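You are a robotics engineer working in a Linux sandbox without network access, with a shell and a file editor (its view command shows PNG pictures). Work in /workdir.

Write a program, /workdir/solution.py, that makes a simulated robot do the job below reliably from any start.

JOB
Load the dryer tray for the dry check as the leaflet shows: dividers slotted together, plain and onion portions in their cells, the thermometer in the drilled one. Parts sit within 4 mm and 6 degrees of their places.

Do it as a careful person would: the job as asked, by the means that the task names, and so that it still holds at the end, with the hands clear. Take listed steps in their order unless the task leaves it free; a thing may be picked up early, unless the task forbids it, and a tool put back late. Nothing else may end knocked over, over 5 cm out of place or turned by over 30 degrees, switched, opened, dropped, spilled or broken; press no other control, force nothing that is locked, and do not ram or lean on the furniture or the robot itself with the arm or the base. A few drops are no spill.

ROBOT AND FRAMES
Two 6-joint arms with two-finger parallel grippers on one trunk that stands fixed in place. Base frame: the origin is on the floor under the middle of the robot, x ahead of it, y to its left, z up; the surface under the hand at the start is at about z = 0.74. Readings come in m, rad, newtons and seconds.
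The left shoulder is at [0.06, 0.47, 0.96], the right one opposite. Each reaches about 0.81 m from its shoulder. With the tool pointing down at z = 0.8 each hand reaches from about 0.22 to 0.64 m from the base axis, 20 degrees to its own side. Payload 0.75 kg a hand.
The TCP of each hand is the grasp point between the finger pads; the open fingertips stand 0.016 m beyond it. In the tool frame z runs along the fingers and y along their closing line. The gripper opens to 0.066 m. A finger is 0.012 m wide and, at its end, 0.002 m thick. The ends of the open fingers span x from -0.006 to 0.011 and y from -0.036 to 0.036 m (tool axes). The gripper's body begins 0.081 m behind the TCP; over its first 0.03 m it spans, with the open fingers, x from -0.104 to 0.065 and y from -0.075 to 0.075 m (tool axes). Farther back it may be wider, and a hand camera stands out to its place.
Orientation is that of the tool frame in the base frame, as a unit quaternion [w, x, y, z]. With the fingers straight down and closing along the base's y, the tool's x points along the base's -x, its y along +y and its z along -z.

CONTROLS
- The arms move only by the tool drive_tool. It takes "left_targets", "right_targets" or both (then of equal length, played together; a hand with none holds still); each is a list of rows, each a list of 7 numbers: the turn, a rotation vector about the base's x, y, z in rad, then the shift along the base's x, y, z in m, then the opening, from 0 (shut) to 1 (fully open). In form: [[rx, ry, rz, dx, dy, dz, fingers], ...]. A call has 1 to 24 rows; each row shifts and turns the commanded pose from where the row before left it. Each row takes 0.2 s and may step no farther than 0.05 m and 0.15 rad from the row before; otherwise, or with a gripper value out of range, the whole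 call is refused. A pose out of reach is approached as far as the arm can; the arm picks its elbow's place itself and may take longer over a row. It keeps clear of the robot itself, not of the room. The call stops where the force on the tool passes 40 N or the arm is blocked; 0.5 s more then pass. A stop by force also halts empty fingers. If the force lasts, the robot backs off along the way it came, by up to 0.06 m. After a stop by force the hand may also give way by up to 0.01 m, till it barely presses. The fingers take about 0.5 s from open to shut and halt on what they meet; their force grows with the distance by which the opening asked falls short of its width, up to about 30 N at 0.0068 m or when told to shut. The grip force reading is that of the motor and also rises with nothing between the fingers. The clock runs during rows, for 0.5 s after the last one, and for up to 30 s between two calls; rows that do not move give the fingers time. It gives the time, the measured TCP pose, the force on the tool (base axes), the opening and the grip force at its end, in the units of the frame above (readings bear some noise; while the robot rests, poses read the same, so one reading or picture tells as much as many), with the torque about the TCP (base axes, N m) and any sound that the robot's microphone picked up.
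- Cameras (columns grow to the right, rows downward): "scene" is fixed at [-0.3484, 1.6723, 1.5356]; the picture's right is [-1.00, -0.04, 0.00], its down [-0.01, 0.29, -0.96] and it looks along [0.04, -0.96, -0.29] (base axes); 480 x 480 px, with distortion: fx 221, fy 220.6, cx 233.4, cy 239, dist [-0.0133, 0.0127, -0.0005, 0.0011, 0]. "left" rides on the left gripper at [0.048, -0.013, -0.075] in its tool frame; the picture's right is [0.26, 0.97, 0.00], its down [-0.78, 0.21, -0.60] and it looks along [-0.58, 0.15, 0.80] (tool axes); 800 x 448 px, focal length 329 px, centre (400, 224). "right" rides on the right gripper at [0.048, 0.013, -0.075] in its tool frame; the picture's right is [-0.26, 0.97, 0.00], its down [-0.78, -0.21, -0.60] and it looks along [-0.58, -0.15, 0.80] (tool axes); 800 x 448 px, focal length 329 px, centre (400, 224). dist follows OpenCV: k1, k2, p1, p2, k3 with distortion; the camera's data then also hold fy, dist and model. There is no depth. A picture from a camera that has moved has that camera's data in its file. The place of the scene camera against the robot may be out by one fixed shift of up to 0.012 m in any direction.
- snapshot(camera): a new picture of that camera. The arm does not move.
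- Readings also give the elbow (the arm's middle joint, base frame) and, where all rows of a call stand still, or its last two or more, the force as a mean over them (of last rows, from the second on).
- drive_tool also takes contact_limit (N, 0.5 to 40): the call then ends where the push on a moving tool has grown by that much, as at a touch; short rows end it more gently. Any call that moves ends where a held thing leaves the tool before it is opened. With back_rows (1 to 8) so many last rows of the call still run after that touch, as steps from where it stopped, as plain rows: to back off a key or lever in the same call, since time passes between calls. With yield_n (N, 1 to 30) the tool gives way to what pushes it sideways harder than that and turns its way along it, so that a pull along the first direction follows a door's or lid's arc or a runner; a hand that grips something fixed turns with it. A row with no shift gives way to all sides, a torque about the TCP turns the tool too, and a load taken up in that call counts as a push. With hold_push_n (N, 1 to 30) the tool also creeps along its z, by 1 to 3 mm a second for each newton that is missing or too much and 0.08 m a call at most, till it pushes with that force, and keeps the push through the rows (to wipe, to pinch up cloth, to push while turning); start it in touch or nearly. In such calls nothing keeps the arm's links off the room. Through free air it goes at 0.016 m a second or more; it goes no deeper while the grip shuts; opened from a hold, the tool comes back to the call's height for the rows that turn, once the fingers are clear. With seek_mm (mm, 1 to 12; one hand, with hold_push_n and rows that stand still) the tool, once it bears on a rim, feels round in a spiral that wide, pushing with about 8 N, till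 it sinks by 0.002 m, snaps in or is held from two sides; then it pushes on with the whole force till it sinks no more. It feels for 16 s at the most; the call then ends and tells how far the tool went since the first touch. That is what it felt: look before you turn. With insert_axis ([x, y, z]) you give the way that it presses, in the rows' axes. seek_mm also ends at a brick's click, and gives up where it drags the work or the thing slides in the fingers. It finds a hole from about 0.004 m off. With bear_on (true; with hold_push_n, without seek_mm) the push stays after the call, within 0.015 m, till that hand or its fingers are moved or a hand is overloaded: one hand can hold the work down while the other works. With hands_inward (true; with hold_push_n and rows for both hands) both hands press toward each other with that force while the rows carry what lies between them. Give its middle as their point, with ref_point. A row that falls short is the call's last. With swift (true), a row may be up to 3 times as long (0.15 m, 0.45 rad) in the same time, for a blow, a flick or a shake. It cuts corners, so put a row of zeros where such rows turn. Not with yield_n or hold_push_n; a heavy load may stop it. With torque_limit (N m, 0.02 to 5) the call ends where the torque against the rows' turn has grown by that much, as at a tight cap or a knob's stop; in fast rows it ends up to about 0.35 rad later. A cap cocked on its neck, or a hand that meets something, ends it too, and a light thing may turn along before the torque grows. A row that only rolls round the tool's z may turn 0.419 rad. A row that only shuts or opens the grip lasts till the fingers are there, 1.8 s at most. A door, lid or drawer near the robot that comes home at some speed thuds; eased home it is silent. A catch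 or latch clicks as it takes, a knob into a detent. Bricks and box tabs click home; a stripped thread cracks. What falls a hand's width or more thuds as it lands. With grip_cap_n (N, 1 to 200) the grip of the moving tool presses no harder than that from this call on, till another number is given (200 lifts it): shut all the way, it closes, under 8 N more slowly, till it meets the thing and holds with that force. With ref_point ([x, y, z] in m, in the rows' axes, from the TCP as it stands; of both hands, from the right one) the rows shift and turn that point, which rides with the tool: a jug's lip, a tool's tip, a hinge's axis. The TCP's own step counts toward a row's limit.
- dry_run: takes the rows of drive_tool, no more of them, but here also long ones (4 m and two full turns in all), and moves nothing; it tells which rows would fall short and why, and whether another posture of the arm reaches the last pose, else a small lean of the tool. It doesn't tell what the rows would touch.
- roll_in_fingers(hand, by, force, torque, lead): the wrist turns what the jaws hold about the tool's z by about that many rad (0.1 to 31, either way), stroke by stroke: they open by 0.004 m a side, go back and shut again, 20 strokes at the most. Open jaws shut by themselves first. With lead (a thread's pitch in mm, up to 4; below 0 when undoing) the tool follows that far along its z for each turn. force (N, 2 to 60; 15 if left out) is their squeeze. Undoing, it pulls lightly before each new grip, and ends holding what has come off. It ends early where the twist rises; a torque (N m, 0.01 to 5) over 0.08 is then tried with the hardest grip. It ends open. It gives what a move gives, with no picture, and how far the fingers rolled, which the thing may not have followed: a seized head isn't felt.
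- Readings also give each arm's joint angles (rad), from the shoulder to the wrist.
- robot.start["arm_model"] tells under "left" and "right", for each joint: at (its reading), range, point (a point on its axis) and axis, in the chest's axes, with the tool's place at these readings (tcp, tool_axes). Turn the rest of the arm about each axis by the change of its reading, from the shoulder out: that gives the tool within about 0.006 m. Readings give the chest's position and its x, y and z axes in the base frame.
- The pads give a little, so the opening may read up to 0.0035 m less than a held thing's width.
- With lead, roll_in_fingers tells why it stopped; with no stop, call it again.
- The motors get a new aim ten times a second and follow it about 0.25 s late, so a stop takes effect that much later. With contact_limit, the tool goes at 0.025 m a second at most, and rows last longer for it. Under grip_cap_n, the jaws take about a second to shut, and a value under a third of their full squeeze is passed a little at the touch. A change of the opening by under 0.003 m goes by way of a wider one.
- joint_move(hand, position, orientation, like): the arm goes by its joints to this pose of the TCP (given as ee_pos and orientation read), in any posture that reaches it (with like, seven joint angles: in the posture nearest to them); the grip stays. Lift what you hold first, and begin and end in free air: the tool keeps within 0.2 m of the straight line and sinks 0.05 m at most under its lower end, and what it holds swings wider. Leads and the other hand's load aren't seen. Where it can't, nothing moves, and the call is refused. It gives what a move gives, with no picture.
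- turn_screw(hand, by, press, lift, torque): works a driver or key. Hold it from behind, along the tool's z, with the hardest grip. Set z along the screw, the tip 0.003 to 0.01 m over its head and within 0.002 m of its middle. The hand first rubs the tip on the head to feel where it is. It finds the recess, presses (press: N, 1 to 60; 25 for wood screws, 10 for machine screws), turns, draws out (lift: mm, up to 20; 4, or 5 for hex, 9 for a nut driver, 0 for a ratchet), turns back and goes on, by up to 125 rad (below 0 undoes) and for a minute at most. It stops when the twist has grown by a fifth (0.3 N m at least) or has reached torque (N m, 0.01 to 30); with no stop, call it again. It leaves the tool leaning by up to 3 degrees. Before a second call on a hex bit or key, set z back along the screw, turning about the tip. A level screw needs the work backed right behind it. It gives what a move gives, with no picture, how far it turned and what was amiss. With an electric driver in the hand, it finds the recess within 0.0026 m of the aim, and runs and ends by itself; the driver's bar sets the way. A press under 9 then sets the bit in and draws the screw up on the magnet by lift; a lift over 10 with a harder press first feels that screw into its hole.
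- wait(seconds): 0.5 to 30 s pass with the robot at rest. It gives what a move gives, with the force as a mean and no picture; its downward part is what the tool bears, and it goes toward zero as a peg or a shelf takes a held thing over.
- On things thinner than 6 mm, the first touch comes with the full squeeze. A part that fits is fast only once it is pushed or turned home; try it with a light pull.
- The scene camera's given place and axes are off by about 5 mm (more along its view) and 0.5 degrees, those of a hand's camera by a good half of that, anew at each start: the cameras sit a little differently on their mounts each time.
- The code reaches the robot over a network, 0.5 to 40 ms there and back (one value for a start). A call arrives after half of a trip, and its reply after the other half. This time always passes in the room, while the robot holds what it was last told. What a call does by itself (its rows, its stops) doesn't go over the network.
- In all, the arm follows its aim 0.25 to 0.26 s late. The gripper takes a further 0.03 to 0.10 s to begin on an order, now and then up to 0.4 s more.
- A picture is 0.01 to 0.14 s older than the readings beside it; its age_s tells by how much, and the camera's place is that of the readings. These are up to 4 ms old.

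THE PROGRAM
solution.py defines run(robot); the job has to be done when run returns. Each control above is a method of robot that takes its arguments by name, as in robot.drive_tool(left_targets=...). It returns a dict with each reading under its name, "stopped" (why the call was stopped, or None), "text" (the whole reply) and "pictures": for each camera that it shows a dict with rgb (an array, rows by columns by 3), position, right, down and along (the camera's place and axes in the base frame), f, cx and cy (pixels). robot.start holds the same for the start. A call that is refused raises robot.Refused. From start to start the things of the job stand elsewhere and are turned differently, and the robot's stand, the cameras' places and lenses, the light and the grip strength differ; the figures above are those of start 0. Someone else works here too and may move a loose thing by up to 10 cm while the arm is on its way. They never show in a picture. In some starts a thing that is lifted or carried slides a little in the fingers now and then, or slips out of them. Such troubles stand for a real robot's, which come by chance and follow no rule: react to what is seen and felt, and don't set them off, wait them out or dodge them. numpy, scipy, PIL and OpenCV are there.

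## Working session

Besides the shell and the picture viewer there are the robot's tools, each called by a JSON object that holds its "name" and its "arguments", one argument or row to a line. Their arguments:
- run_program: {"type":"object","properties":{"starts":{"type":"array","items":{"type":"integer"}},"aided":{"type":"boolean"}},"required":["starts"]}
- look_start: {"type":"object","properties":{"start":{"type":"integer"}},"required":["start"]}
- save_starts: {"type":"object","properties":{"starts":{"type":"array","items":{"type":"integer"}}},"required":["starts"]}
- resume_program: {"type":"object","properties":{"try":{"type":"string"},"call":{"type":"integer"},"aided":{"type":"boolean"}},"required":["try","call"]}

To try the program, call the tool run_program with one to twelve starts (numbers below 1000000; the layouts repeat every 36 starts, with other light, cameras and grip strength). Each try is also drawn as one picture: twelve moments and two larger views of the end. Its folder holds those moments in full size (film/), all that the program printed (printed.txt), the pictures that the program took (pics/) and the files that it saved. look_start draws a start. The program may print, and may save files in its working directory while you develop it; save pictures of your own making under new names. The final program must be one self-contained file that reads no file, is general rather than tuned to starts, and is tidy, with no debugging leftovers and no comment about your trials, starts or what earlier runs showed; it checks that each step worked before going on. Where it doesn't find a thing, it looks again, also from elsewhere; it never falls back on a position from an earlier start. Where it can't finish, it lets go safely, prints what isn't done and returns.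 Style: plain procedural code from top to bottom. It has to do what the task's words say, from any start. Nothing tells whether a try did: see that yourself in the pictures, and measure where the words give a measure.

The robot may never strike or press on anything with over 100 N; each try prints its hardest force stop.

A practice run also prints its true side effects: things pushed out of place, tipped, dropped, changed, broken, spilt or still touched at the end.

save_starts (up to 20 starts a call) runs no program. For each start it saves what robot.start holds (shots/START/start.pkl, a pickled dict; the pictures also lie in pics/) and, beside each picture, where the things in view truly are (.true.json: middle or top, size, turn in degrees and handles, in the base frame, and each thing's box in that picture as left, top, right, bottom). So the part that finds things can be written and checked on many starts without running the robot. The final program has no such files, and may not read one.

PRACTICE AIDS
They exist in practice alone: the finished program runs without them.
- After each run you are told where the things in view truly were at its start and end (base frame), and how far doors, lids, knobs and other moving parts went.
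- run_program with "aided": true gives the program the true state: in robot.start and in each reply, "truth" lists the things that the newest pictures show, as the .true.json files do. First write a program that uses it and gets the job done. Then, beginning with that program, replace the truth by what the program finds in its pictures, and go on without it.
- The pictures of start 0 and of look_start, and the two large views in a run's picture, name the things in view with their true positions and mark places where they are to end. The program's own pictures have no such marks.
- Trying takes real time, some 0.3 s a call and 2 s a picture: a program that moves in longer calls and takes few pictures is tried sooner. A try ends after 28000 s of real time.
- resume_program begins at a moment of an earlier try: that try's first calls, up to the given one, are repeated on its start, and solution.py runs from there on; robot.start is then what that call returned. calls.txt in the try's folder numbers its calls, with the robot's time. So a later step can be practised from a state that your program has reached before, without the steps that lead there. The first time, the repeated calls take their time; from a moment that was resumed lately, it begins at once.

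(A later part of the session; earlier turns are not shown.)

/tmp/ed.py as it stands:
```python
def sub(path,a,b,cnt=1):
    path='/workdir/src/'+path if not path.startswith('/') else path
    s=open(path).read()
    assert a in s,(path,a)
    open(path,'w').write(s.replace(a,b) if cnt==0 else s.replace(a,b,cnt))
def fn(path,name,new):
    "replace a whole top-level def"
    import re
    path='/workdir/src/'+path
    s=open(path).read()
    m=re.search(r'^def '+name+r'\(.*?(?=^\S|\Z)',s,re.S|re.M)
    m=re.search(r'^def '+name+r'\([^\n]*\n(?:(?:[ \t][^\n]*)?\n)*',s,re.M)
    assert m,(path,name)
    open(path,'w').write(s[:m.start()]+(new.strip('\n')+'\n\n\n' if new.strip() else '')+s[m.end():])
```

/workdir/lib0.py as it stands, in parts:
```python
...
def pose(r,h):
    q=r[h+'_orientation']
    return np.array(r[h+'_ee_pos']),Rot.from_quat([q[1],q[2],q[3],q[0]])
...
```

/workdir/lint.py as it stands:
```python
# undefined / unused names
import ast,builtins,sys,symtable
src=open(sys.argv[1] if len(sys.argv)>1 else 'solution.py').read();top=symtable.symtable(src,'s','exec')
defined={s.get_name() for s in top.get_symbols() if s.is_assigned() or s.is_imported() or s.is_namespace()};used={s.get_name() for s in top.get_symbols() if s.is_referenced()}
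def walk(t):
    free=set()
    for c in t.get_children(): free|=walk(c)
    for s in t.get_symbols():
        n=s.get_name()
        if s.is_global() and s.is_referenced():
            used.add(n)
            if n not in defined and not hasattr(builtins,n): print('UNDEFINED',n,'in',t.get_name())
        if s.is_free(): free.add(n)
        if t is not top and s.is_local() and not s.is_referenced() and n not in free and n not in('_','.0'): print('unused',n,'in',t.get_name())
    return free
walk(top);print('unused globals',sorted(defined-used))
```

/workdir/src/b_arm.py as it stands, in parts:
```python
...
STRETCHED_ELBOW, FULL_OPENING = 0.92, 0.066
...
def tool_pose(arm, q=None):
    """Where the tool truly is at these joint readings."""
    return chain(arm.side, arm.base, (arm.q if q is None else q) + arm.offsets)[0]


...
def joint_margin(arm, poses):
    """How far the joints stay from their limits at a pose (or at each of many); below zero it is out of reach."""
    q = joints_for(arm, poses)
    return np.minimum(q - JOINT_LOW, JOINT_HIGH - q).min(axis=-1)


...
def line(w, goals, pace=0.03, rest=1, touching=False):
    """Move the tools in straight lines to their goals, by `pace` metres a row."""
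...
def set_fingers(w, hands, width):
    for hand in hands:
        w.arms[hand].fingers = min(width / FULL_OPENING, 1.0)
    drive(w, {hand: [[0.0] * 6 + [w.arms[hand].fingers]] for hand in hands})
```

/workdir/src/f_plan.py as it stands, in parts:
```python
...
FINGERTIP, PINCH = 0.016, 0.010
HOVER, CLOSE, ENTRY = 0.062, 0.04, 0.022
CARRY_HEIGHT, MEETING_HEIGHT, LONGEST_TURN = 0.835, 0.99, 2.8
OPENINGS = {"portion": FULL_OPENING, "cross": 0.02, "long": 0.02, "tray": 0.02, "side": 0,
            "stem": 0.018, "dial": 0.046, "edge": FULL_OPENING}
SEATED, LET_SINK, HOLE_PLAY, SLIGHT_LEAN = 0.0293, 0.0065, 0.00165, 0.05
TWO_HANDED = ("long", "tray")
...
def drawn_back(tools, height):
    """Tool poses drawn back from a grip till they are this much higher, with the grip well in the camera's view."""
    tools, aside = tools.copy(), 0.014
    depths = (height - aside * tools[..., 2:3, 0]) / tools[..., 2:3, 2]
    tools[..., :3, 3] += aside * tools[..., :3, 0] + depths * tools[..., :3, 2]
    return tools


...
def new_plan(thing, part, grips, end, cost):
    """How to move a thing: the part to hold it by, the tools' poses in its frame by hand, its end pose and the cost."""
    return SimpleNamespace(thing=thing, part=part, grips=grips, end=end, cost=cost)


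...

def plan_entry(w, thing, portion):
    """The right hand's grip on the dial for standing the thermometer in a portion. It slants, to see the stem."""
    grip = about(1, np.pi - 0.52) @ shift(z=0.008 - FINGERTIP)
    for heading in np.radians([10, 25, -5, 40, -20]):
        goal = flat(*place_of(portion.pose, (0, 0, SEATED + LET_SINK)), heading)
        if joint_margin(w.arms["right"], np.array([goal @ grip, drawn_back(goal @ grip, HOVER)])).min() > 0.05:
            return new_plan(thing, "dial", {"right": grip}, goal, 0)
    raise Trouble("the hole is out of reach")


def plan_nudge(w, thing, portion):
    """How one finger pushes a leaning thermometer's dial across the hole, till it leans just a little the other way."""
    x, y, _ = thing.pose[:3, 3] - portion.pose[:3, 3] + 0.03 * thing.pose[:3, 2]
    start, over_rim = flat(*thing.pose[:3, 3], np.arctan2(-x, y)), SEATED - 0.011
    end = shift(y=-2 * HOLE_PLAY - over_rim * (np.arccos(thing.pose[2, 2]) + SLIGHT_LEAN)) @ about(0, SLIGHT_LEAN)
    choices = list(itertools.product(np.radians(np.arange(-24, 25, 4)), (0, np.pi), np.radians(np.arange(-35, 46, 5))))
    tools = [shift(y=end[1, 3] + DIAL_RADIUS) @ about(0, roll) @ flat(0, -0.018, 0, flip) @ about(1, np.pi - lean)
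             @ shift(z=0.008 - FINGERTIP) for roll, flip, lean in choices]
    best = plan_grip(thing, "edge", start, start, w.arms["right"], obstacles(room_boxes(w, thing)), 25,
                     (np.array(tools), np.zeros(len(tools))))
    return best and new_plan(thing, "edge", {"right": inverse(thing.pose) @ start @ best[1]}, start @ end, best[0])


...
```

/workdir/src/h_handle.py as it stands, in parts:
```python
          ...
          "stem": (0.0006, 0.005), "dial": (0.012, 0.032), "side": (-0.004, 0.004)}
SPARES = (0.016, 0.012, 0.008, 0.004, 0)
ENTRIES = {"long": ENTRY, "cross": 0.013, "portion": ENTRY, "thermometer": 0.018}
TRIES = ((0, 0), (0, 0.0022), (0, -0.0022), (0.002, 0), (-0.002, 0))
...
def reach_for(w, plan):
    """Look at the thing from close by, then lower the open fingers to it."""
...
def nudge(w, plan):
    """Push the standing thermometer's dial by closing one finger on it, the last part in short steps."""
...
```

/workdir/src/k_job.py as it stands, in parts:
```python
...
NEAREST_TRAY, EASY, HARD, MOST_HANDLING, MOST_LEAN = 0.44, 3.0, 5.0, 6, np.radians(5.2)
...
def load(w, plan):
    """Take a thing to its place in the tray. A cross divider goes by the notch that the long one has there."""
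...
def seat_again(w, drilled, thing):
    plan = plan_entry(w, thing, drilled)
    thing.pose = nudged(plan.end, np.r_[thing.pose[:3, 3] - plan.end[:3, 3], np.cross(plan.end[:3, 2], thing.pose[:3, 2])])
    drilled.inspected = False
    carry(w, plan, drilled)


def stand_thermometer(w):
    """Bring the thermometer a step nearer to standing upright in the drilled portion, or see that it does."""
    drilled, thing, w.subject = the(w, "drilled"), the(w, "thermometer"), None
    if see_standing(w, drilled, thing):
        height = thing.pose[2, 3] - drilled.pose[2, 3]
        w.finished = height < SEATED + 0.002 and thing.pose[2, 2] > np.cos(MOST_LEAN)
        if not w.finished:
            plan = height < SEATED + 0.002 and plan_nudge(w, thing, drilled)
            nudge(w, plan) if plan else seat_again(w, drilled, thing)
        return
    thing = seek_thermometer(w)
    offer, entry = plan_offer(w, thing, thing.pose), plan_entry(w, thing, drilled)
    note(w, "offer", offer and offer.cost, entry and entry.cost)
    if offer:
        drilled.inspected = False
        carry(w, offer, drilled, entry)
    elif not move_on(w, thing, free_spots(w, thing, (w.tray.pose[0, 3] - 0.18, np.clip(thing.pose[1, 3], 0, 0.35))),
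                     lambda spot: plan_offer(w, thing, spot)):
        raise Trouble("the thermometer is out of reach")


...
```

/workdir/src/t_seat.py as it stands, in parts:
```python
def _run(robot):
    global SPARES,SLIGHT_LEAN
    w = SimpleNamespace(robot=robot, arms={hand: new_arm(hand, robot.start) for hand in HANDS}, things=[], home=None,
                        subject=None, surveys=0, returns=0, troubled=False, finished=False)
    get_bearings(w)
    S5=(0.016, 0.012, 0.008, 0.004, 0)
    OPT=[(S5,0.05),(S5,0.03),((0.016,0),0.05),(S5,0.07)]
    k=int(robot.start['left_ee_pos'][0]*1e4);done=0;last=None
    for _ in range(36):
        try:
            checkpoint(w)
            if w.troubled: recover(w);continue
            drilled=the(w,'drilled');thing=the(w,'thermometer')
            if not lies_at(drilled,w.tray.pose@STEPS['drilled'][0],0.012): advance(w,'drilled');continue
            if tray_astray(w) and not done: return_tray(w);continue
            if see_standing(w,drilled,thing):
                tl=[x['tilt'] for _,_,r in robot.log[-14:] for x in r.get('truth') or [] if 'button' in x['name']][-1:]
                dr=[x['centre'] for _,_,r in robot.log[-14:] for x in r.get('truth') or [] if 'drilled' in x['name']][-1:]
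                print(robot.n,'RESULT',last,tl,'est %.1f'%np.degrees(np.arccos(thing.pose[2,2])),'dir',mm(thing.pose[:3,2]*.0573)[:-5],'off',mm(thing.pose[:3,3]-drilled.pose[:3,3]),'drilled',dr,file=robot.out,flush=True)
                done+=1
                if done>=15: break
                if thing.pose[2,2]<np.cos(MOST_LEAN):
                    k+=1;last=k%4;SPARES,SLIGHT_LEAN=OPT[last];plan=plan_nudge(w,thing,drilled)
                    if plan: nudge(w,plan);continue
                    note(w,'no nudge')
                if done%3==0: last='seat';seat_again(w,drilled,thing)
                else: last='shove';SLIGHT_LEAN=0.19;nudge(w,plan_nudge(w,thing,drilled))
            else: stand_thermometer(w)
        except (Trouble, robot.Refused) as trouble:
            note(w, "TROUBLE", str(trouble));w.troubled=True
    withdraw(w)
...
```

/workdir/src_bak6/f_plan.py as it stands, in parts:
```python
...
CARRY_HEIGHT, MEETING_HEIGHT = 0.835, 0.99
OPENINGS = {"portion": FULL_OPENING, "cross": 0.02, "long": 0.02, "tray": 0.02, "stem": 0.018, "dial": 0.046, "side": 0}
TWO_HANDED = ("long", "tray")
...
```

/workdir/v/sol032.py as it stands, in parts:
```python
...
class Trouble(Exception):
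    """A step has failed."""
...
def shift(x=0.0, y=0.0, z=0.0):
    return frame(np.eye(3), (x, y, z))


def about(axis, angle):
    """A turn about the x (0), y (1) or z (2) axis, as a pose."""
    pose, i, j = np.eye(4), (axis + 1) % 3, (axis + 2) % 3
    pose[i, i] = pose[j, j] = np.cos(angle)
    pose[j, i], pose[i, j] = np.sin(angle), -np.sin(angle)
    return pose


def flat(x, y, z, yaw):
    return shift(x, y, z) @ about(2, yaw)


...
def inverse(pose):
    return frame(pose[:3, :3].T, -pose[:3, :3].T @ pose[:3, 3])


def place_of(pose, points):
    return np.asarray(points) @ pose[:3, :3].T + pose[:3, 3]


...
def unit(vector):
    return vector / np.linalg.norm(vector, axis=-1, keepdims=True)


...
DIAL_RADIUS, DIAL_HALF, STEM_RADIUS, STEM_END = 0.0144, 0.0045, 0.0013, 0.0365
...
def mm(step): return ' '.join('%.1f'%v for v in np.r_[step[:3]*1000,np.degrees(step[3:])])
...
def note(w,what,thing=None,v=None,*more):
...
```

```bash
cd /workdir && for d in runs/040*; do echo $d; grep -E "RESULT|TROUBLE|no nudge" $d/notes.txt | cut -c1-150 | sed 's/RESULT //; s/drilled//; s/, 0.762//; s/ 29\.[0-9]//;s/ 0\./ ./g' | head -17; done; grep -h nudged runs/040_start58/notes.txt | head -5
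```

```text
runs/040_start14
47 TROUBLE a move was stopped: stopped in row 6 (right hand): the held thing left the tool; the commanded pose is now the measured one 
182 None [7] est 5.8 dir 2.5 -5.2 off 1.1 -3.4  [[0.583, -0.075]]
203 1 [10] est 11.1 dir -1.6 10.9 off -0.2 4.9 28.8  [[0.587, -0.086]]
222 2 [10] est 10.9 dir 3.1 -10.4 off .9 -4.4 28.8  [[0.587, -0.085]]
243 3 [11] est 10.9 dir 5.8 -9.1 off 1.6 -4.7 28.9  [[0.588, -0.086]]
283 0 [11] est 10.5 dir -9.5 4.2 off -5.1 1.3 28.8  [[0.583, -0.077]]
305 1 [11] est 10.9 dir 10.4 -2.8 off 5.0 -0.5 28.5  [[0.583, -0.077]]
325 2 [11] est 10.9 dir -10.8 .2 off -5.8 .7 28.6  [[0.586, -0.077]]
347 3 [11] est 9.4 dir 8.1 4.7 off 4.1 2.9 28.8  [[0.587, -0.077]]
355 TROUBLE the fingers are held up on their way to the thermometer 
402 0 [11] est 9.9 dir 8.5 5.1 off 4.0 3.1 28.7  [[0.59, -0.075]]
402 no nudge  
412 TROUBLE the fingers are held up on their way to the thermometer 
421 seat [11] est 9.9 dir 8.3 5.4 off 4.2 3.2 28.6  [[0.59, -0.075]]
421 no nudge  
427 TROUBLE the fingers are held up on their way to the thermometer 
436 shove [11] est 10.9 dir 8.0 7.4 off 3.9 3.2 28.9  [[0.591, -0.073]]
runs/040_start42
109 None [5] est 5.6 dir -0.8 -5.5 off -0.6 -2.3  [[0.58, -0.124]]
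131 1 [10] est 9.0 dir 9.0 -0.7 off 4.4 -0.3  [[0.58, -0.124]]
154 2 [11] est 11.8 dir 7.7 -8.8 off 3.3 -3.7  [[0.568, -0.124]]
193 3 [11] est 10.1 dir -9.0 4.4 off -5.4 1.7 28.9  [[0.582, -0.126]]
214 0 [9] est 10.0 dir -0.8 -9.9 off -0.2 -4.2  [[0.582, -0.126]]
235 1 [11] est 10.5 dir 4.4 9.5 off 2.7 4.5  [[0.582, -0.126]]
256 2 [11] est 11.9 dir -3.1 -11.4 off -1.3 -4.9  [[0.582, -0.128]]
279 3 [11] est 9.4 dir 4.3 8.4 off 2.5 4.8  [[0.582, -0.127]]
301 0 [12] est 11.7 dir 8.3 -8.1 off 3.2 -3.3 28.8  [[0.576, -0.137]]
325 1 [11] est 11.8 dir 3.6 11.2 off 1.6 5.1 28.7  [[0.576, -0.137]]
344 2 [11] est 12.2 dir -1.6 -12.0 off -0.5 -4.7  [[0.574, -0.137]]
380 3 [11] est 10.2 dir 10.1 -0.2 off 5.4 .5 28.7  [[0.581, -0.125]]
402 0 [11] est 12.2 dir -10.0 -6.8 off -4.4 -3.1 28.9  [[0.581, -0.125]]
429 1 [11] est 7.9 dir 6.9 -3.7 off 4.8 -1.1  [[0.582, -0.125]]
447 2 [11] est 11.4 dir -10.6 4.1 off -5.1 1.9 28.6  [[0.581, -0.124]]
runs/040_start58
73 TROUBLE the portion is not where it was 
152 None [10] est 9.2 dir -8.5 3.3 off -4.6 1.9  [[0.484, -0.128]]
174 0 [10] est 8.9 dir 8.4 -2.9 off 3.8 -1.2  [[0.485, -0.128]]
196 1 [10] est 9.0 dir -8.5 2.9 off -5.1 1.0  [[0.484, -0.128]]
215 2 [10] est 9.7 dir 8.7 -4.1 off 4.0 -1.8  [[0.487, -0.129]]
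236 3 [11] est 9.7 dir -8.9 3.6 off -5.2 2.2  [[0.487, -0.129]]
258 0 [11] est 10.0 dir 9.6 -2.7 off 4.6 -1.2  [[0.487, -0.129]]
281 1 [11] est 9.5 dir -9.1 2.7 off -5.5 1.1 28.9  [[0.486, -0.129]]
300 2 [11] est 10.8 dir 9.2 -5.5 off 4.0 -2.4  [[0.488, -0.129]]
322 3 [4] est 4.6 dir -4.2 -2.0 off -2.8 -0.8  [[0.487, -0.129]]
351 seat [11] est 11.8 dir 9.8 -6.5 off 3.7 -3.0  [[0.483, -0.134]]
372 0 [11] est 10.6 dir -9.0 -5.5 off -4.8 -1.8 28.9  [[0.483, -0.133]]
395 1 [11] est 8.7 dir 8.0 3.4 off 4.3 2.6  [[0.483, -0.133]]
414 2 [11] est 12.2 dir -5.6 -10.8 off -2.0 -4.6  [[0.482, -0.134]]
439 3 [11] est 10.8 dir 9.8 -4.3 off 4.4 -1.6  [[0.483, -0.131]]
463 0 [11] est 9.3 dir -8.1 -4.5 off -5.1 -1.7  [[0.482, -0.131]]
runs/040_start59
127 None [3] est 4.2 dir 2.0 3.7 off .8 1.8  [[0.529, -0.227]]
150 shove [9] est 9.3 dir -3.4 -8.6 off -1.9 -3.5  [[0.527, -0.23]]
172 0 [9] est 9.3 dir 4.4 8.1 off 2.1 4.1  [[0.528, -0.229]]
196 1 [9] est 10.0 dir -2.3 -9.7 off -0.8 -4.1  [[0.527, -0.23]]
216 2 [9] est 9.5 dir 4.1 8.5 off 1.5 4.4  [[0.527, -0.23]]
238 3 [9] est 9.9 dir -4.4 -8.8 off -1.8 -3.6  [[0.527, -0.23]]
261 0 [9] est 9.5 dir 6.3 7.0 off 3.0 3.5  [[0.527, -0.23]]
284 1 [10] est 9.7 dir -7.3 -6.4 off -3.2 -2.9  [[0.527, -0.23]]
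303 2 [9] est 9.5 dir 7.1 6.2 off 3.2 3.3  [[0.527, -0.23]]
325 3 [9] est 9.6 dir -4.3 -8.6 off -2.2 -3.4  [[0.527, -0.23]]
348 0 [9] est 9.4 dir 4.9 8.0 off 2.3 4.0  [[0.527, -0.23]]
370 1 [9] est 9.3 dir 2.5 -8.9 off .6 -3.9  [[0.527, -0.23]]
388 2 [9] est 9.8 dir -2.2 9.5 off -1.0 4.5  [[0.526, -0.23]]
409 3 [10] est 9.2 dir 5.8 -7.1 off 2.6 -3.1  [[0.527, -0.23]]
430 0 [10] est 11.5 dir -6.1 9.7 off -3.0 4.1  [[0.527, -0.23]]
runs/040_start61
112 None [9] est 8.9 dir 7.4 4.9 off 3.2 2.9  [[0.481, -0.226]]
134 3 [10] est 12.2 dir -11.8 -2.7 off -4.6 -0.2  [[0.48, -0.227]]
157 0 [10] est 7.7 dir 5.2 5.7 off 3.1 3.5  [[0.48, -0.227]]
181 1 [3] est 3.9 dir -2.0 -3.3 off -1.5 -1.7  [[0.478, -0.229]]
204 shove [10] est 8.0 dir 4.8 6.3 off 3.3 3.4  [[0.48, -0.227]]
224 2 [9] est 9.3 dir -3.9 -8.4 off -2.2 -3.8  [[0.48, -0.227]]
247 3 [9] est 9.9 dir 4.1 8.9 off 1.5 4.2  [[0.48, -0.227]]
270 0 [9] est 9.9 dir -2.2 -9.6 off -0.9 -4.4  [[0.48, -0.227]]
293 1 [9] est 9.5 dir 4.4 8.3 off 1.7 4.3  [[0.48, -0.227]]
313 2 [9] est 9.6 dir -3.5 -8.9 off -2.3 -3.8  [[0.48, -0.228]]
336 3 [10] est 8.3 dir 4.6 6.9 off 3.0 3.9  [[0.48, -0.227]]
359 0 [10] est 10.2 dir -3.3 -9.6 off -1.7 -4.0  [[0.479, -0.228]]
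382 1 [11] est 9.2 dir 5.7 7.2 off 3.5 4.1  [[0.479, -0.228]]
402 2 [11] est 11.1 dir -3.6 -10.4 off -2.1 -4.5  [[0.479, -0.228]]
426 3 [11] est 10.5 dir 5.5 8.9 off 2.1 4.5  [[0.48, -0.226]]
runs/040_start65
120 None [5] est 6.2 dir -0.3 6.2 off -0.2 2.8  [[0.532, -0.126]]
143 1 [10] est 10.4 dir 1.5 -10.3 off .1 -4.7  [[0.532, -0.126]]
162 2 [11] est 11.3 dir -0.7 11.2 off -0.6 5.1 28.8  [[0.532, -0.125]]
184 3 [11] est 12.3 dir .7 -12.2 off -0.0 -5.2  [[0.532, -0.125]]
205 0 [4] est 4.8 dir -0.4 4.8 off -0.2 2.4  [[0.532, -0.125]]
227 shove [11] est 12.3 dir .2 -12.2 off -0.2 -5.3 28.9  [[0.532, -0.127]]
255 1 [11] est 11.5 dir .7 11.4 off .4 5.4  [[0.532, -0.127]]
274 2 [11] est 11.6 dir 3.3 -11.1 off 1.1 -4.5  [[0.532, -0.127]]
295 3 [11] est 11.7 dir -3.3 11.2 off -1.6 4.9 28.8  [[0.532, -0.127]]
316 0 [11] est 12.1 dir -3.6 -11.4 off -1.8 -4.5  [[0.532, -0.128]]
341 1 [11] est 10.2 dir 2.2 9.9 off 1.6 4.9  [[0.532, -0.128]]
363 2 [11] est 12.0 dir -3.5 -11.4 off -1.8 -4.7  [[0.531, -0.132]]
386 3 [11] est 10.8 dir 4.6 9.7 off 2.3 4.7 28.8  [[0.531, -0.132]]
408 0 [11] est 11.2 dir -3.7 -10.5 off -1.8 -4.5  [[0.531, -0.132]]
431 1 [11] est 8.5 dir 7.1 4.6 off 4.4 2.7  [[0.531, -0.132]]
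163 nudged 36.7 36.8 0.0 right lean5 off9 yaw134 cost 0.0 from 481.6 -128.2 791.2 10.8 -5.1 6.1
184 nudged 37.0 36.9 0.0 right lean5 off-9 yaw-36 cost 0.0 from 491.1 -131.6 791.5 -11.0 3.0 6.3
203 nudged 34.2 33.9 0.0 right lean6 off9 yaw149 cost 0.0 from 482.1 -128.2 791.3 11.2 -3.8 6.2
225 nudged 36.3 35.8 0.0 right lean5 off-9 yaw-49 cost 0.0 from 492.9 -132.7 791.3 -11.6 4.6 6.0
247 nudged 43.4 43.1 0.0 right lean5 off9 yaw133 cost 0.0 from 484.2 -128.3 791.2 10.9 -5.3 6.0
```

```bash
cd /workdir && grep -v checkp runs/040_start42/notes.txt | awk '$1>131 && $1<=154 || $1>279 && $1<=301' | cut -c1-150; grep -v checkp runs/040_start14/notes.txt | awk '$1>182 && $1<=203 || $1>347 && $1<=356 || $1>402 && $1<413' | cut -c1-150; ls runs/040_start42/m01[345]* runs/040_start42/m02[89]*
```

```text
134 before thermo 0.3 0.3 -0.0 -0.0 -0.0 0.0 seen 0.55 at 585.1 -125.2 791.1 tilt 9.0 ([0.582, -0.124, 0.775], 10)
139 down thermometer -2.8 -0.8 -5.0 
140 down again thermometer 0.7 0.4 1.6 
142 nudged 37.7 37.8 0.0 right lean19 off-9 yaw-3 cost 0.3 from 585.1 -125.2 791.1 -12.2 -1.8 4.4
154 found thermo 3.3 -3.7 -0.0 8.8 7.8 0.0 seen 0.51 at 571.1 -129.0 791.3 tilt 11.8
154 RESULT 2 [11] est 11.8 dir 7.7 -8.8 off 3.3 -3.7 29.3 drilled [[0.568, -0.124, 0.762]]
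283 before thermo -0.6 -0.3 -0.1 0.0 0.0 -0.0 seen 0.53 at 583.7 -124.2 791.3 tilt 9.4 ([0.583, -0.125, 0.775], 11)
285 down thermometer 0.9 -1.3 -0.2 
290 nudged 34.7 34.9 0.0 right lean19 off-3 yaw-60 cost 0.6 from 583.7 -124.2 791.3 -8.0 -9.6 4.3
301 found thermo 3.2 -3.3 -0.5 8.1 8.3 0.0 seen 0.54 at 579.4 -141.7 791.1 tilt 11.7
301 RESULT 0 [12] est 11.7 dir 8.3 -8.1 off 3.2 -3.3 28.8 drilled [[0.576, -0.137, 0.762]]
185 before thermo 0.1 0.1 -0.1 0.0 0.0 0.0 seen 0.44 at 584.9 -74.1 791.0 tilt 5.8 ([0.583, -0.076, 0.775], 7)
187 down thermometer 0.5 -0.6 -1.4 
192 nudged 38.5 39.0 0.0 right lean25 off-2 yaw-137 cost 0.6 from 584.9 -74.1 791.0 -6.7 7.7 7.5
203 found thermo -0.2 4.9 -0.5 -11.0 -1.6 0.0 seen 0.46 at 588.5 -77.0 790.8 tilt 11.1
203 RESULT 1 [10] est 11.1 dir -1.6 10.9 off -0.2 4.9 28.8 drilled [[0.587, -0.086, 0.762]]
351 before thermo -1.1 -1.2 0.2 -0.0 -0.0 0.0 seen 0.70 at 590.6 -71.5 791.2 tilt 9.4 ([0.588, -0.076, 0.775], 11)
354 down thermometer -1.8 -1.0 -8.2 
355 down again thermometer -2.5 -1.8 -7.9 
355 TROUBLE the fingers are held up on their way to the thermometer 
405 before thermo -0.1 -0.7 0.1 -0.0 0.0 0.0 seen 0.42 at 594.6 -68.2 790.8 tilt 9.9 ([0.592, -0.074, 0.775], 11)
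412 down thermometer 17.2 15.0 -14.2 
412 TROUBLE the fingers are held up on their way to the thermometer 
runs/040_start42/m0131_0.jpg
runs/040_start42/m0131_1.jpg
runs/040_start42/m0131_2.jpg
runs/040_start42/m0134_0.jpg
runs/040_start42/m0154_0.jpg
runs/040_start42/m0154_1.jpg
runs/040_start42/m0154_2.jpg
runs/040_start42/m0157_0.jpg
runs/040_start42/m0283_0.jpg
```

```bash
cd /workdir && python - <<'E'
import pickle,numpy as np
np.set_printoptions(precision=1,suppress=True,linewidth=200)
for run,a,b in(('040_start14',183,198),('040_start42',283,296)):
    L=pickle.load(open(f'runs/{run}/log.pkl','rb'))
    for n in range(a,b):
        name,kw,r=L[n]
        T={x['name'][:4]:(np.array(x['centre'])*1000,x['tilt']) for x in r.get('truth') or [] if x['name'][:4] in('butt','dril')}
        print(n,name[:5],len(kw.get('right_targets',[])),*([np.array(r['right_ee_pos'])*1000,'w%.1f'%(r['right_grip_width']*1000),'F',np.array(r['right_force']),np.round(np.array(r['right_joint angles'])[[1,3]],2).tolist()] if 'right_ee_pos' in r else []),T.get('dril'),T.get('butt'))
E
```

```text
183 drive 19 [539.7 -97.2 861.5] w66.1 F [3.8 1.8 5.9] [0.73, 1.18] (array([583., -75., 762.]), 0) None
184 drive 6 [550.3 -90.5 838.4] w66.1 F [-14.9 -11.5   1.9] [0.8, 1.13] (array([583., -75., 762.]), 0) None
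185 snaps 0 (array([583., -75., 762.]), 0) (array([583., -76., 775.]), 7)
186 drive 7 [579.1 -75.7 819.5] w66.1 F [-21.4 -16.8   1.8] [0.97, 0.86] (array([583., -75., 762.]), 0) (array([583., -76., 775.]), 7)
187 drive 5 [579.4 -74.8 799.7] w66.1 F [5.5 2.8 4.7] [1.0, 0.88] (array([583., -75., 762.]), 0) (array([583., -76., 775.]), 7)
188 drive 1 [578.6 -75.1 797.3] w53.9 F [-7.6 -6.9  3.7] [1.0, 0.88] (array([583., -75., 762.]), 0) (array([583., -76., 775.]), 7)
189 drive 1 [578.5 -75.1 796.8] w51.1 F [-9.  -7.7  3.8] [1.0, 0.88] (array([583., -75., 762.]), 0) (array([583., -76., 775.]), 7)
190 drive 1 [578.4 -75.4 796.4] w45.9 F [-10.2  -8.1   3.3] [1.0, 0.88] (array([583., -75., 762.]), 0) (array([582., -73., 775.]), 10)
191 drive 1 [578.2 -75.5 793.7] w43.0 F [8.9 5.2 3.3] [1.01, 0.87] (array([583., -75., 762.]), 0) (array([582., -73., 775.]), 10)
192 drive 1 [578.5 -75.3 793.5] w39.0 F [8.9 6.1 3.1] [1.01, 0.88] (array([583., -75., 762.]), 0) (array([582., -73., 775.]), 10)
193 drive 1 [578.  -74.3 793.3] w66.1 F [-9.5 -7.1 -0.8] [1.01, 0.88] (array([587., -86., 762.]), 0) (array([587., -84., 775.]), 12)
194 drive 4 [579.1 -74.6 822. ] w66.2 F [ 3.2  3.4 -8.2] [0.96, 0.87] (array([587., -86., 762.]), 0) (array([587., -84., 775.]), 10)
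195 drive 5 [537.  -94.1 856.9] w66.2 F [16.4 11.2 -5. ] [0.73, 1.19] (array([587., -86., 762.]), 0) (array([587., -84., 775.]), 10)
196 drive 1 [536.9 -94.2 857.1] w66.2 F [13.5 10.6 -5.5] [0.73, 1.19] (array([587., -86., 762.]), 0) (array([587., -84., 775.]), 10)
197 snaps 0 (array([587., -86., 762.]), 0) (array([587., -84., 775.]), 10)
283 snaps 0 (array([ 582., -127.,  762.]), 0) (array([ 583., -125.,  775.]), 11)
284 drive 7 [ 576.7 -130.7  820.8] w65.6 F [-17.2 -13.3   1.6] [0.98, 0.83] (array([ 582., -127.,  762.]), 0) (array([ 583., -125.,  775.]), 11)
285 drive 5 [ 575.5 -128.5  797.8] w65.6 F [3.7 3.3 5.2] [1.02, 0.83] (array([ 582., -127.,  762.]), 0) (array([ 583., -125.,  775.]), 11)
286 drive 1 [ 575.  -129.2  794.7] w50.8 F [5.4 5.3 3.9] [1.02, 0.84] (array([ 582., -127.,  762.]), 0) (array([ 583., -126.,  775.]), 10)
287 drive 1 [ 574.7 -128.9  794.6] w47.0 F [-2.6 -2.5  4.3] [1.02, 0.84] (array([ 581., -128.,  762.]), 0) (array([ 581., -130.,  775.]), 11)
288 drive 1 [ 573.9 -130.1  793.5] w42.9 F [-20.6 -16.3   2.6] [1.02, 0.84] (array([ 581., -128.,  762.]), 0) (array([ 581., -130.,  775.]), 11)
289 drive 1 [ 573.3 -129.2  792.9] w38.9 F [-17.9 -15.2   2.5] [1.02, 0.84] (array([ 581., -128.,  762.]), 0) (array([ 581., -130.,  775.]), 11)
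290 drive 1 [ 574.5 -128.1  792.9] w34.9 F [5.2 5.4 2.9] [1.02, 0.84] (array([ 581., -128.,  762.]), 0) (array([ 581., -130.,  775.]), 11)
291 drive 1 [ 574.3 -126.5  793.7] w65.5 F [5.4 5.7 2.6] [1.02, 0.84] (array([ 576., -137.,  762.]), 0) (array([ 578., -139.,  775.]), 13)
292 drive 4 [ 575.6 -126.2  823.7] w65.9 F [ 2.6  2.5 -8.1] [0.99, 0.8] (array([ 576., -137.,  762.]), 0) (array([ 578., -139.,  775.]), 12)
293 drive 5 [ 539.6 -115.2  856.1] w65.9 F [18.9 17.  -4. ] [0.85, 0.97] (array([ 576., -137.,  762.]), 0) (array([ 578., -139.,  775.]), 12)
294 drive 1 [ 539.5 -115.2  856.2] w65.9 F [18.1 15.6 -3. ] [0.85, 0.97] (array([ 576., -137.,  762.]), 0) (array([ 578., -139.,  775.]), 12)
295 snaps 0 (array([ 576., -137.,  762.]), 0) (array([ 578., -139.,  775.]), 12)
```

```bash
cd /workdir && PYTHONPATH=. python - <<'E'
from ed import *
fn('f_plan.py','plan_nudge','')
fn('f_plan.py','plan_entry','''
def plan_entry(w, thing, portion):
    """The right hand's grip on the dial for standing the thermometer in a portion. It slants, to see the stem."""
    for heading in np.radians([10, 25, -5, 40, -20]):
        goal = flat(*place_of(portion.pose, (0, 0, SEATED + LET_SINK)), heading)
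        tool = goal @ SLANTED_GRIP
        if joint_margin(w.arms["right"], np.array([tool, drawn_back(tool, HOVER)])).min() > 0.05:
            return new_plan(thing, "dial", {"right": SLANTED_GRIP}, goal, 0)
    raise Trouble("the hole is out of reach")
''')
sub('f_plan.py','SEATED, LET_SINK, HOLE_PLAY, SLIGHT_LEAN = 0.0293, 0.0065, 0.00165, 0.05','SEATED, LET_SINK, SLANTED_GRIP = 0.0293, 0.0065, about(1, np.pi - 0.52) @ shift(z=0.008 - FINGERTIP)')
sub('f_plan.py','''"side": 0,
            "stem": 0.018, "dial": 0.046, "edge": FULL_OPENING}''','''"stem": 0.018, "dial": 0.046, "side": 0}''')
fn('h_handle.py','nudge','''
def set_upright(w, thing, portion):
    """Set a thermometer that leans in its hole nearly upright, by slow strokes of the open fingers against its dial:
    right over to one side, which takes its tip to the hole's other wall, then back till it leans a little on that wall."""
    arm, middle, axis = w.arms["right"], thing.pose[:3, 3], thing.pose[:3, 2]
    tool = flat(*middle, np.arctan2(*(middle - arm.base[:3, 3])[1::-1])) @ SLANTED_GRIP
    to_hole = (portion.pose[:3, 3] - middle - (SEATED - 0.011) * axis - HOLE_PLAY * unit(axis * (1, 1, 0))) / 2
    plan = new_plan(thing, "dial", {"right": inverse(thing.pose) @ tool}, thing.pose, 0)
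    reach_for(w, plan)
    hole, over = thing.pose[:3, 3] + to_hole, np.copysign(1, axis @ tool[:3, 1]) * tool[:3, 1]
    for way, beyond in ((over, RIGHT_OVER - 0.002), (over, RIGHT_OVER), (-over, JUST_OVER - 0.0025), (-over, JUST_OVER)):
        stroke = (hole - tool_pose(arm)[:3, 3]) @ way + beyond + arm.width / 2 - DIAL_RADIUS
        line(w, {"right": shift(*stroke * way) @ tool_pose(arm)}, STROKE_PACE)
        note(w, "stroke", mm(np.array([stroke, (hole - tool_pose(arm)[:3, 3]) @ way + beyond + arm.width / 2 - DIAL_RADIUS, tool_pose(arm)[2, 3]])),
             [(x["centre"], x["tilt"]) for x in w.robot.truth or [] if "button" in x["name"]])
    set_fingers(w, ["right"], arm.width + 0.012)
    line(w, {"right": shift(z=HOVER) @ tool_pose(arm)}, 0.013)
''')
sub('h_handle.py','SPARES = (0.016, 0.012, 0.008, 0.004, 0)\n','HOLE_PLAY, RIGHT_OVER, JUST_OVER, STROKE_PACE = 0.00165, 0.004, 0.0024, 0.0012\n')
sub('k_job.py','''            plan = height < SEATED + 0.002 and plan_nudge(w, thing, drilled)
            nudge(w, plan) if plan else seat_again(w, drilled, thing)
''','''            set_upright(w, thing, drilled) if height < SEATED + 0.002 else seat_again(w, drilled, thing)
''')
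s=open('src/t_seat.py').read()
s=s.replace('global SPARES,SLIGHT_LEAN','global JUST_OVER,STROKE_PACE').replace('OPT=[(S5,0.05),(S5,0.03),((0.016,0),0.05),(S5,0.07)]','OPT=[(0.0024,0.0012),(0.0017,0.0012),(0.0031,0.0012),(0.0024,0.0006)]')
a=s.index("                if thing.pose[2,2]<np.cos");b=s.index("            else: stand_th")
s=s[:a]+'''                if thing.pose[2,2]>np.cos(MOST_LEAN) and done%4==0: last='seat';seat_again(w,drilled,thing);continue
                k+=1;last=k%4;JUST_OVER,STROKE_PACE=OPT[last];set_upright(w,thing,drilled)
'''+s[b:]
open('src/t_seat.py','w').write(s.replace('done>=15','done>=13'))
E
./build.sh t_seat.py && python lint.py | grep UNDEF
```

```text
UNDEFINED RESUME in run
```

{"name": "run_program", "arguments": {
  "starts": [14,58,59,65,42],
  "aided": true
}}

```text
start 14: the program ran to its end; ended at 668 s after 336 calls; force stops 0; side effects: none; picture: runs/041_start14/film.png
truly, at the start (base frame, m): dryer tray middle [0.629, 0.12, 0.758], turned -90.0 degrees; long divider middle [0.481, 0.12, 0.756], turned -90.0 degrees; cross divider middle [0.355, 0.142, 0.748], turned -90.0 degrees; cross divider middle [0.398, 0.005, 0.756], turned -90.0 degrees; cross divider middle [0.438, 0.235, 0.756], turned -90.0 degrees; cross divider middle [0.438, 0.005, 0.756], turned -90.0 degrees; plain beef portion middle [0.456, 0.436, 0.759], turned 3.0 degrees; plain beef portion middle [0.409, 0.572, 0.759], turned -94.0 degrees; plain beef portion middle [0.581, 0.435, 0.759], turned -2.0 degrees; plain beef portion middle [0.595, 0.539, 0.759], turned 57.0 degrees; onion beef portion middle [0.436, -0.195, 0.759], turned 3.0 degrees; onion beef portion middle [0.425, -0.319, 0.759], turned 10.0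 degrees; onion beef portion middle [0.556, -0.195, 0.759], turned -5.0 degrees; onion beef portion middle [0.628, -0.415, 0.751], turned 4.0 degrees; onion beef portion middle [0.676, -0.195, 0.759], turned 3.0 degrees; drilled onion portion middle [0.689, -0.308, 0.759], turned 134.0 degrees
truly, at the end (base frame, m): dryer tray middle [0.628, 0.12, 0.758], turned -90.0 degrees; long divider middle [0.481, 0.12, 0.756], turned -90.0 degrees; cross divider middle [0.355, 0.142, 0.748], turned -90.0 degrees; cross divider middle [0.398, 0.005, 0.756], turned -90.0 degrees; cross divider middle [0.438, 0.235, 0.756], turned -90.0 degrees; cross divider middle [0.438, 0.005, 0.756], turned -90.0 degrees; plain beef portion middle [0.456, 0.436, 0.759], turned 3.0 degrees; plain beef portion middle [0.409, 0.572, 0.759], turned -94.0 degrees; plain beef portion middle [0.581, 0.435, 0.759], turned -2.0 degrees; plain beef portion middle [0.595, 0.539, 0.759], turned 57.0 degrees; onion beef portion middle [0.436, -0.195, 0.759], turned 3.0 degrees; onion beef portion middle [0.425, -0.319, 0.759], turned 10.0 degrees; onion beef portion middle [0.556, -0.195, 0.759], turned -5.0 degrees; onion beef portion middle [0.628, -0.415, 0.751], turned 4.0 degrees; onion beef portion middle [0.676, -0.195, 0.759], turned 3.0 degrees; drilled onion portion middle [0.576, -0.073, 0.762], turned -90.0 degrees
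calls 336 pictures 90 real s 605 cpu 103

start 58: the program ran to its end; ended at 730 s after 352 calls; force stops 0; side effects: none; picture: runs/041_start58/film.png
truly, at the start (base frame, m): dryer tray middle [0.528, 0.07, 0.758], turned -90.0 degrees; long divider middle [0.38, 0.07, 0.756], turned -90.0 degrees; cross divider middle [0.282, 0.168, 0.756], turned 83.0 degrees; cross divider middle [0.337, 0.185, 0.756], turned -90.0 degrees; cross divider middle [0.338, -0.045, 0.756], turned -90.0 degrees; plain beef portion middle [0.355, 0.385, 0.759], turned 4.0 degrees; plain beef portion middle [0.412, 0.519, 0.759], turned 48.0 degrees; plain beef portion middle [0.48, 0.385, 0.759], turned -2.0 degrees; plain beef portion middle [0.673, 0.413, 0.756], turned 10.0 degrees; onion beef portion middle [0.348, -0.271, 0.759], turned -88.0 degrees; onion beef portion middle [0.36, -0.418, 0.755], turned -75.0 degrees; onion beef portion middle [0.456, -0.245, 0.759], turned -5.0 degrees; onion beef portion middle [0.463, -0.394, 0.757], turned -137.0 degrees; onion beef portion middle [0.576, -0.245, 0.759], turned 3.0 degrees; drilled onion portion middle [0.576, -0.335, 0.759], turned -2.0 degrees; button thermometer middle [0.58, 0.386, 0.763], turned -14.0 degrees
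truly, at the end (base frame, m): dryer tray middle [0.528, 0.07, 0.758], turned -90.0 degrees; long divider middle [0.38, 0.07, 0.756], turned -90.0 degrees; cross divider middle [0.282, 0.168, 0.756], turned 83.0 degrees; cross divider middle [0.272, -0.073, 0.756], turned -84.0 degrees; cross divider middle [0.337, 0.185, 0.756], turned -90.0 degrees; cross divider middle [0.338, -0.045, 0.756], turned -90.0 degrees; plain beef portion middle [0.355, 0.385, 0.759], turned 4.0 degrees; plain beef portion middle [0.412, 0.519, 0.759], turned 48.0 degrees; plain beef portion middle [0.48, 0.385, 0.759], turned -2.0 degrees; plain beef portion middle [0.673, 0.413, 0.756], turned 10.0 degrees; onion beef portion middle [0.348, -0.271, 0.759], turned -88.0 degrees; onion beef portion middle [0.36, -0.418, 0.755], turned -75.0 degrees; onion beef portion middle [0.456, -0.245, 0.759], turned -5.0 degrees; onion beef portion middle [0.463, -0.394, 0.757], turned -137.0 degrees; onion beef portion middle [0.576, -0.245, 0.759], turned 3.0 degrees; drilled onion portion middle [0.484, -0.131, 0.762], turned -90.0 degrees
calls 352 pictures 110 real s 674 cpu 138

start 59: the program ran to its end; ended at 695 s after 333 calls; force stops 0; side effects: none; picture: runs/041_start59/film.png
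truly, at the start (base frame, m): dryer tray middle [0.579, -0.03, 0.758], turned -90.0 degrees; long divider middle [0.43, -0.03, 0.756], turned -90.0 degrees; cross divider middle [0.348, 0.085, 0.756], turned -90.0 degrees; cross divider middle [0.348, -0.145, 0.756], turned -90.0 degrees; cross divider middle [0.388, 0.085, 0.756], turned -90.0 degrees; cross divider middle [0.388, -0.145, 0.756], turned -90.0 degrees; plain beef portion middle [0.352, 0.321, 0.759], turned 142.0 degrees; plain beef portion middle [0.447, 0.491, 0.751], turned 166.0 degrees; plain beef portion middle [0.531, 0.285, 0.759], turned -2.0 degrees; plain beef portion middle [0.574, 0.449, 0.755], turned 10.0 degrees; onion beef portion middle [0.386, -0.345, 0.759], turned 3.0 degrees; onion beef portion middle [0.386, -0.435, 0.759], turned -4.0 degrees; onion beef portion middle [0.506, -0.345, 0.759], turned -5.0 degrees; onion beef portion middle [0.506, -0.435, 0.759], turned 2.0 degrees; onion beef portion middle [0.622, -0.454, 0.759], turned -105.0 degrees; drilled onion portion middle [0.389, -0.509, 0.751], turned 1.0 degrees
truly, at the end (base frame, m): dryer tray middle [0.579, -0.03, 0.758], turned -90.0 degrees; long divider middle [0.43, -0.03, 0.756], turned -90.0 degrees; cross divider middle [0.348, 0.085, 0.756], turned -90.0 degrees; cross divider middle [0.348, -0.145, 0.756], turned -90.0 degrees; cross divider middle [0.388, 0.085, 0.756], turned -90.0 degrees; cross divider middle [0.388, -0.145, 0.756], turned -90.0 degrees; plain beef portion middle [0.352, 0.321, 0.759], turned 142.0 degrees; plain beef portion middle [0.447, 0.491, 0.751], turned 166.0 degrees; plain beef portion middle [0.531, 0.285, 0.759], turned -2.0 degrees; plain beef portion middle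 [0.574, 0.449, 0.755], turned 10.0 degrees; onion beef portion middle [0.386, -0.345, 0.759], turned 3.0 degrees; onion beef portion middle [0.386, -0.435, 0.759], turned -4.0 degrees; onion beef portion middle [0.506, -0.345, 0.759], turned -5.0 degrees; onion beef portion middle [0.506, -0.435, 0.759], turned 2.0 degrees; onion beef portion middle [0.622, -0.454, 0.759], turned -105.0 degrees; drilled onion portion middle [0.536, -0.237, 0.762], turned 90.0 degrees
calls 333 pictures 90 real s 599 cpu 103

start 65: the program ran to its end; ended at 742 s after 358 calls; force stops 0; side effects: none; picture: runs/041_start65/film.png
truly, at the start (base frame, m): dryer tray middle [0.579, 0.07, 0.758], turned -90.0 degrees; long divider middle [0.43, 0.07, 0.756], turned -90.0 degrees; cross divider middle [0.348, 0.185, 0.756], turned -90.0 degrees; cross divider middle [0.348, -0.045, 0.756], turned -90.0 degrees; cross divider middle [0.388, 0.185, 0.756], turned -90.0 degrees; cross divider middle [0.388, -0.045, 0.756], turned -90.0 degrees; plain beef portion middle [0.406, 0.385, 0.759], turned 4.0 degrees; plain beef portion middle [0.406, 0.475, 0.759], turned -3.0 degrees; plain beef portion middle [0.531, 0.385, 0.759], turned -2.0 degrees; plain beef portion middle [0.529, 0.523, 0.759], turned -68.0 degrees; onion beef portion middle [0.374, -0.252, 0.759], turned -100.0 degrees; onion beef portion middle [0.348, -0.427, 0.751], turned 164.0 degrees; onion beef portion middle [0.607, -0.461, 0.751], turned -175.0 degrees; onion beef portion middle [0.471, -0.397, 0.757], turned 136.0 degrees; onion beef portion middle [0.626, -0.245, 0.759], turned 3.0 degrees; drilled onion portion middle [0.626, -0.335, 0.759], turned -2.0 degrees
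truly, at the end (base frame, m): dryer tray middle [0.578, 0.07, 0.758], turned -90.0 degrees; long divider middle [0.43, 0.07, 0.756], turned -90.0 degrees; cross divider middle [0.348, 0.185, 0.756], turned -90.0 degrees; cross divider middle [0.348, -0.045, 0.756], turned -90.0 degrees; cross divider middle [0.388, 0.185, 0.756], turned -90.0 degrees; cross divider middle [0.388, -0.045, 0.756], turned -90.0 degrees; plain beef portion middle [0.406, 0.385, 0.759], turned 4.0 degrees; plain beef portion middle [0.406, 0.475, 0.759], turned -3.0 degrees; plain beef portion middle [0.531, 0.385, 0.759], turned -2.0 degrees; plain beef portion middle [0.529, 0.523, 0.759], turned -68.0 degrees; onion beef portion middle [0.374, -0.252, 0.759], turned -100.0 degrees; onion beef portion middle [0.348, -0.427, 0.751], turned 164.0 degrees; onion beef portion middle [0.607, -0.461, 0.751], turned -175.0 degrees; onion beef portion middle [0.471, -0.397, 0.757], turned 136.0 degrees; onion beef portion middle [0.626, -0.245, 0.759], turned 3.0 degrees; drilled onion portion middle [0.533, -0.132, 0.762], turned 91.0 degrees
calls 358 pictures 96 real s 640 cpu 110

start 42: the program ran to its end; ended at 668 s after 325 calls; force stops 0; side effects: none; picture: runs/041_start42/film.png
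truly, at the start (base frame, m): dryer tray middle [0.628, 0.07, 0.758], turned -90.0 degrees; long divider middle [0.48, 0.07, 0.756], turned -90.0 degrees; cross divider middle [0.397, 0.185, 0.756], turned -90.0 degrees; cross divider middle [0.398, -0.045, 0.756], turned -90.0 degrees; cross divider middle [0.437, 0.185, 0.756], turned -90.0 degrees; cross divider middle [0.438, -0.045, 0.756], turned -90.0 degrees; plain beef portion middle [0.548, 0.573, 0.751], turned -177.0 degrees; plain beef portion middle [0.397, 0.449, 0.759], turned 177.0 degrees; plain beef portion middle [0.58, 0.385, 0.759], turned -2.0 degrees; plain beef portion middle [0.58, 0.475, 0.759], turned 5.0 degrees; onion beef portion middle [0.436, -0.245, 0.759], turned 3.0 degrees; onion beef portion middle [0.43, -0.453, 0.751], turned -107.0 degrees; onion beef portion middle [0.556, -0.245, 0.759], turned -5.0 degrees; onion beef portion middle [0.554, -0.428, 0.751], turned -148.0 degrees; onion beef portion middle [0.708, -0.25, 0.759], turned 170.0 degrees; drilled onion portion middle [0.676, -0.335, 0.759], turned -2.0 degrees
truly, at the end (base frame, m): dryer tray middle [0.628, 0.07, 0.758], turned -90.0 degrees; long divider middle [0.48, 0.07, 0.756], turned -90.0 degrees; cross divider middle [0.397, 0.185, 0.756], turned -90.0 degrees; cross divider middle [0.398, -0.045, 0.756], turned -90.0 degrees; cross divider middle [0.437, 0.185, 0.756], turned -90.0 degrees; cross divider middle [0.438, -0.045, 0.756], turned -90.0 degrees; plain beef portion middle [0.548, 0.573, 0.751], turned -177.0 degrees; plain beef portion middle [0.397, 0.449, 0.759], turned 177.0 degrees; plain beef portion middle [0.58, 0.385, 0.759], turned -2.0 degrees; plain beef portion middle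 [0.58, 0.475, 0.759], turned 5.0 degrees; onion beef portion middle [0.436, -0.245, 0.759], turned 3.0 degrees; onion beef portion middle [0.43, -0.453, 0.751], turned -107.0 degrees; onion beef portion middle [0.556, -0.245, 0.759], turned -5.0 degrees; onion beef portion middle [0.554, -0.428, 0.751], turned -148.0 degrees; onion beef portion middle [0.708, -0.25, 0.759], turned 170.0 degrees; drilled onion portion middle [0.582, -0.131, 0.762], turned 91.0 degrees
calls 325 pictures 90 real s 600 cpu 103
```

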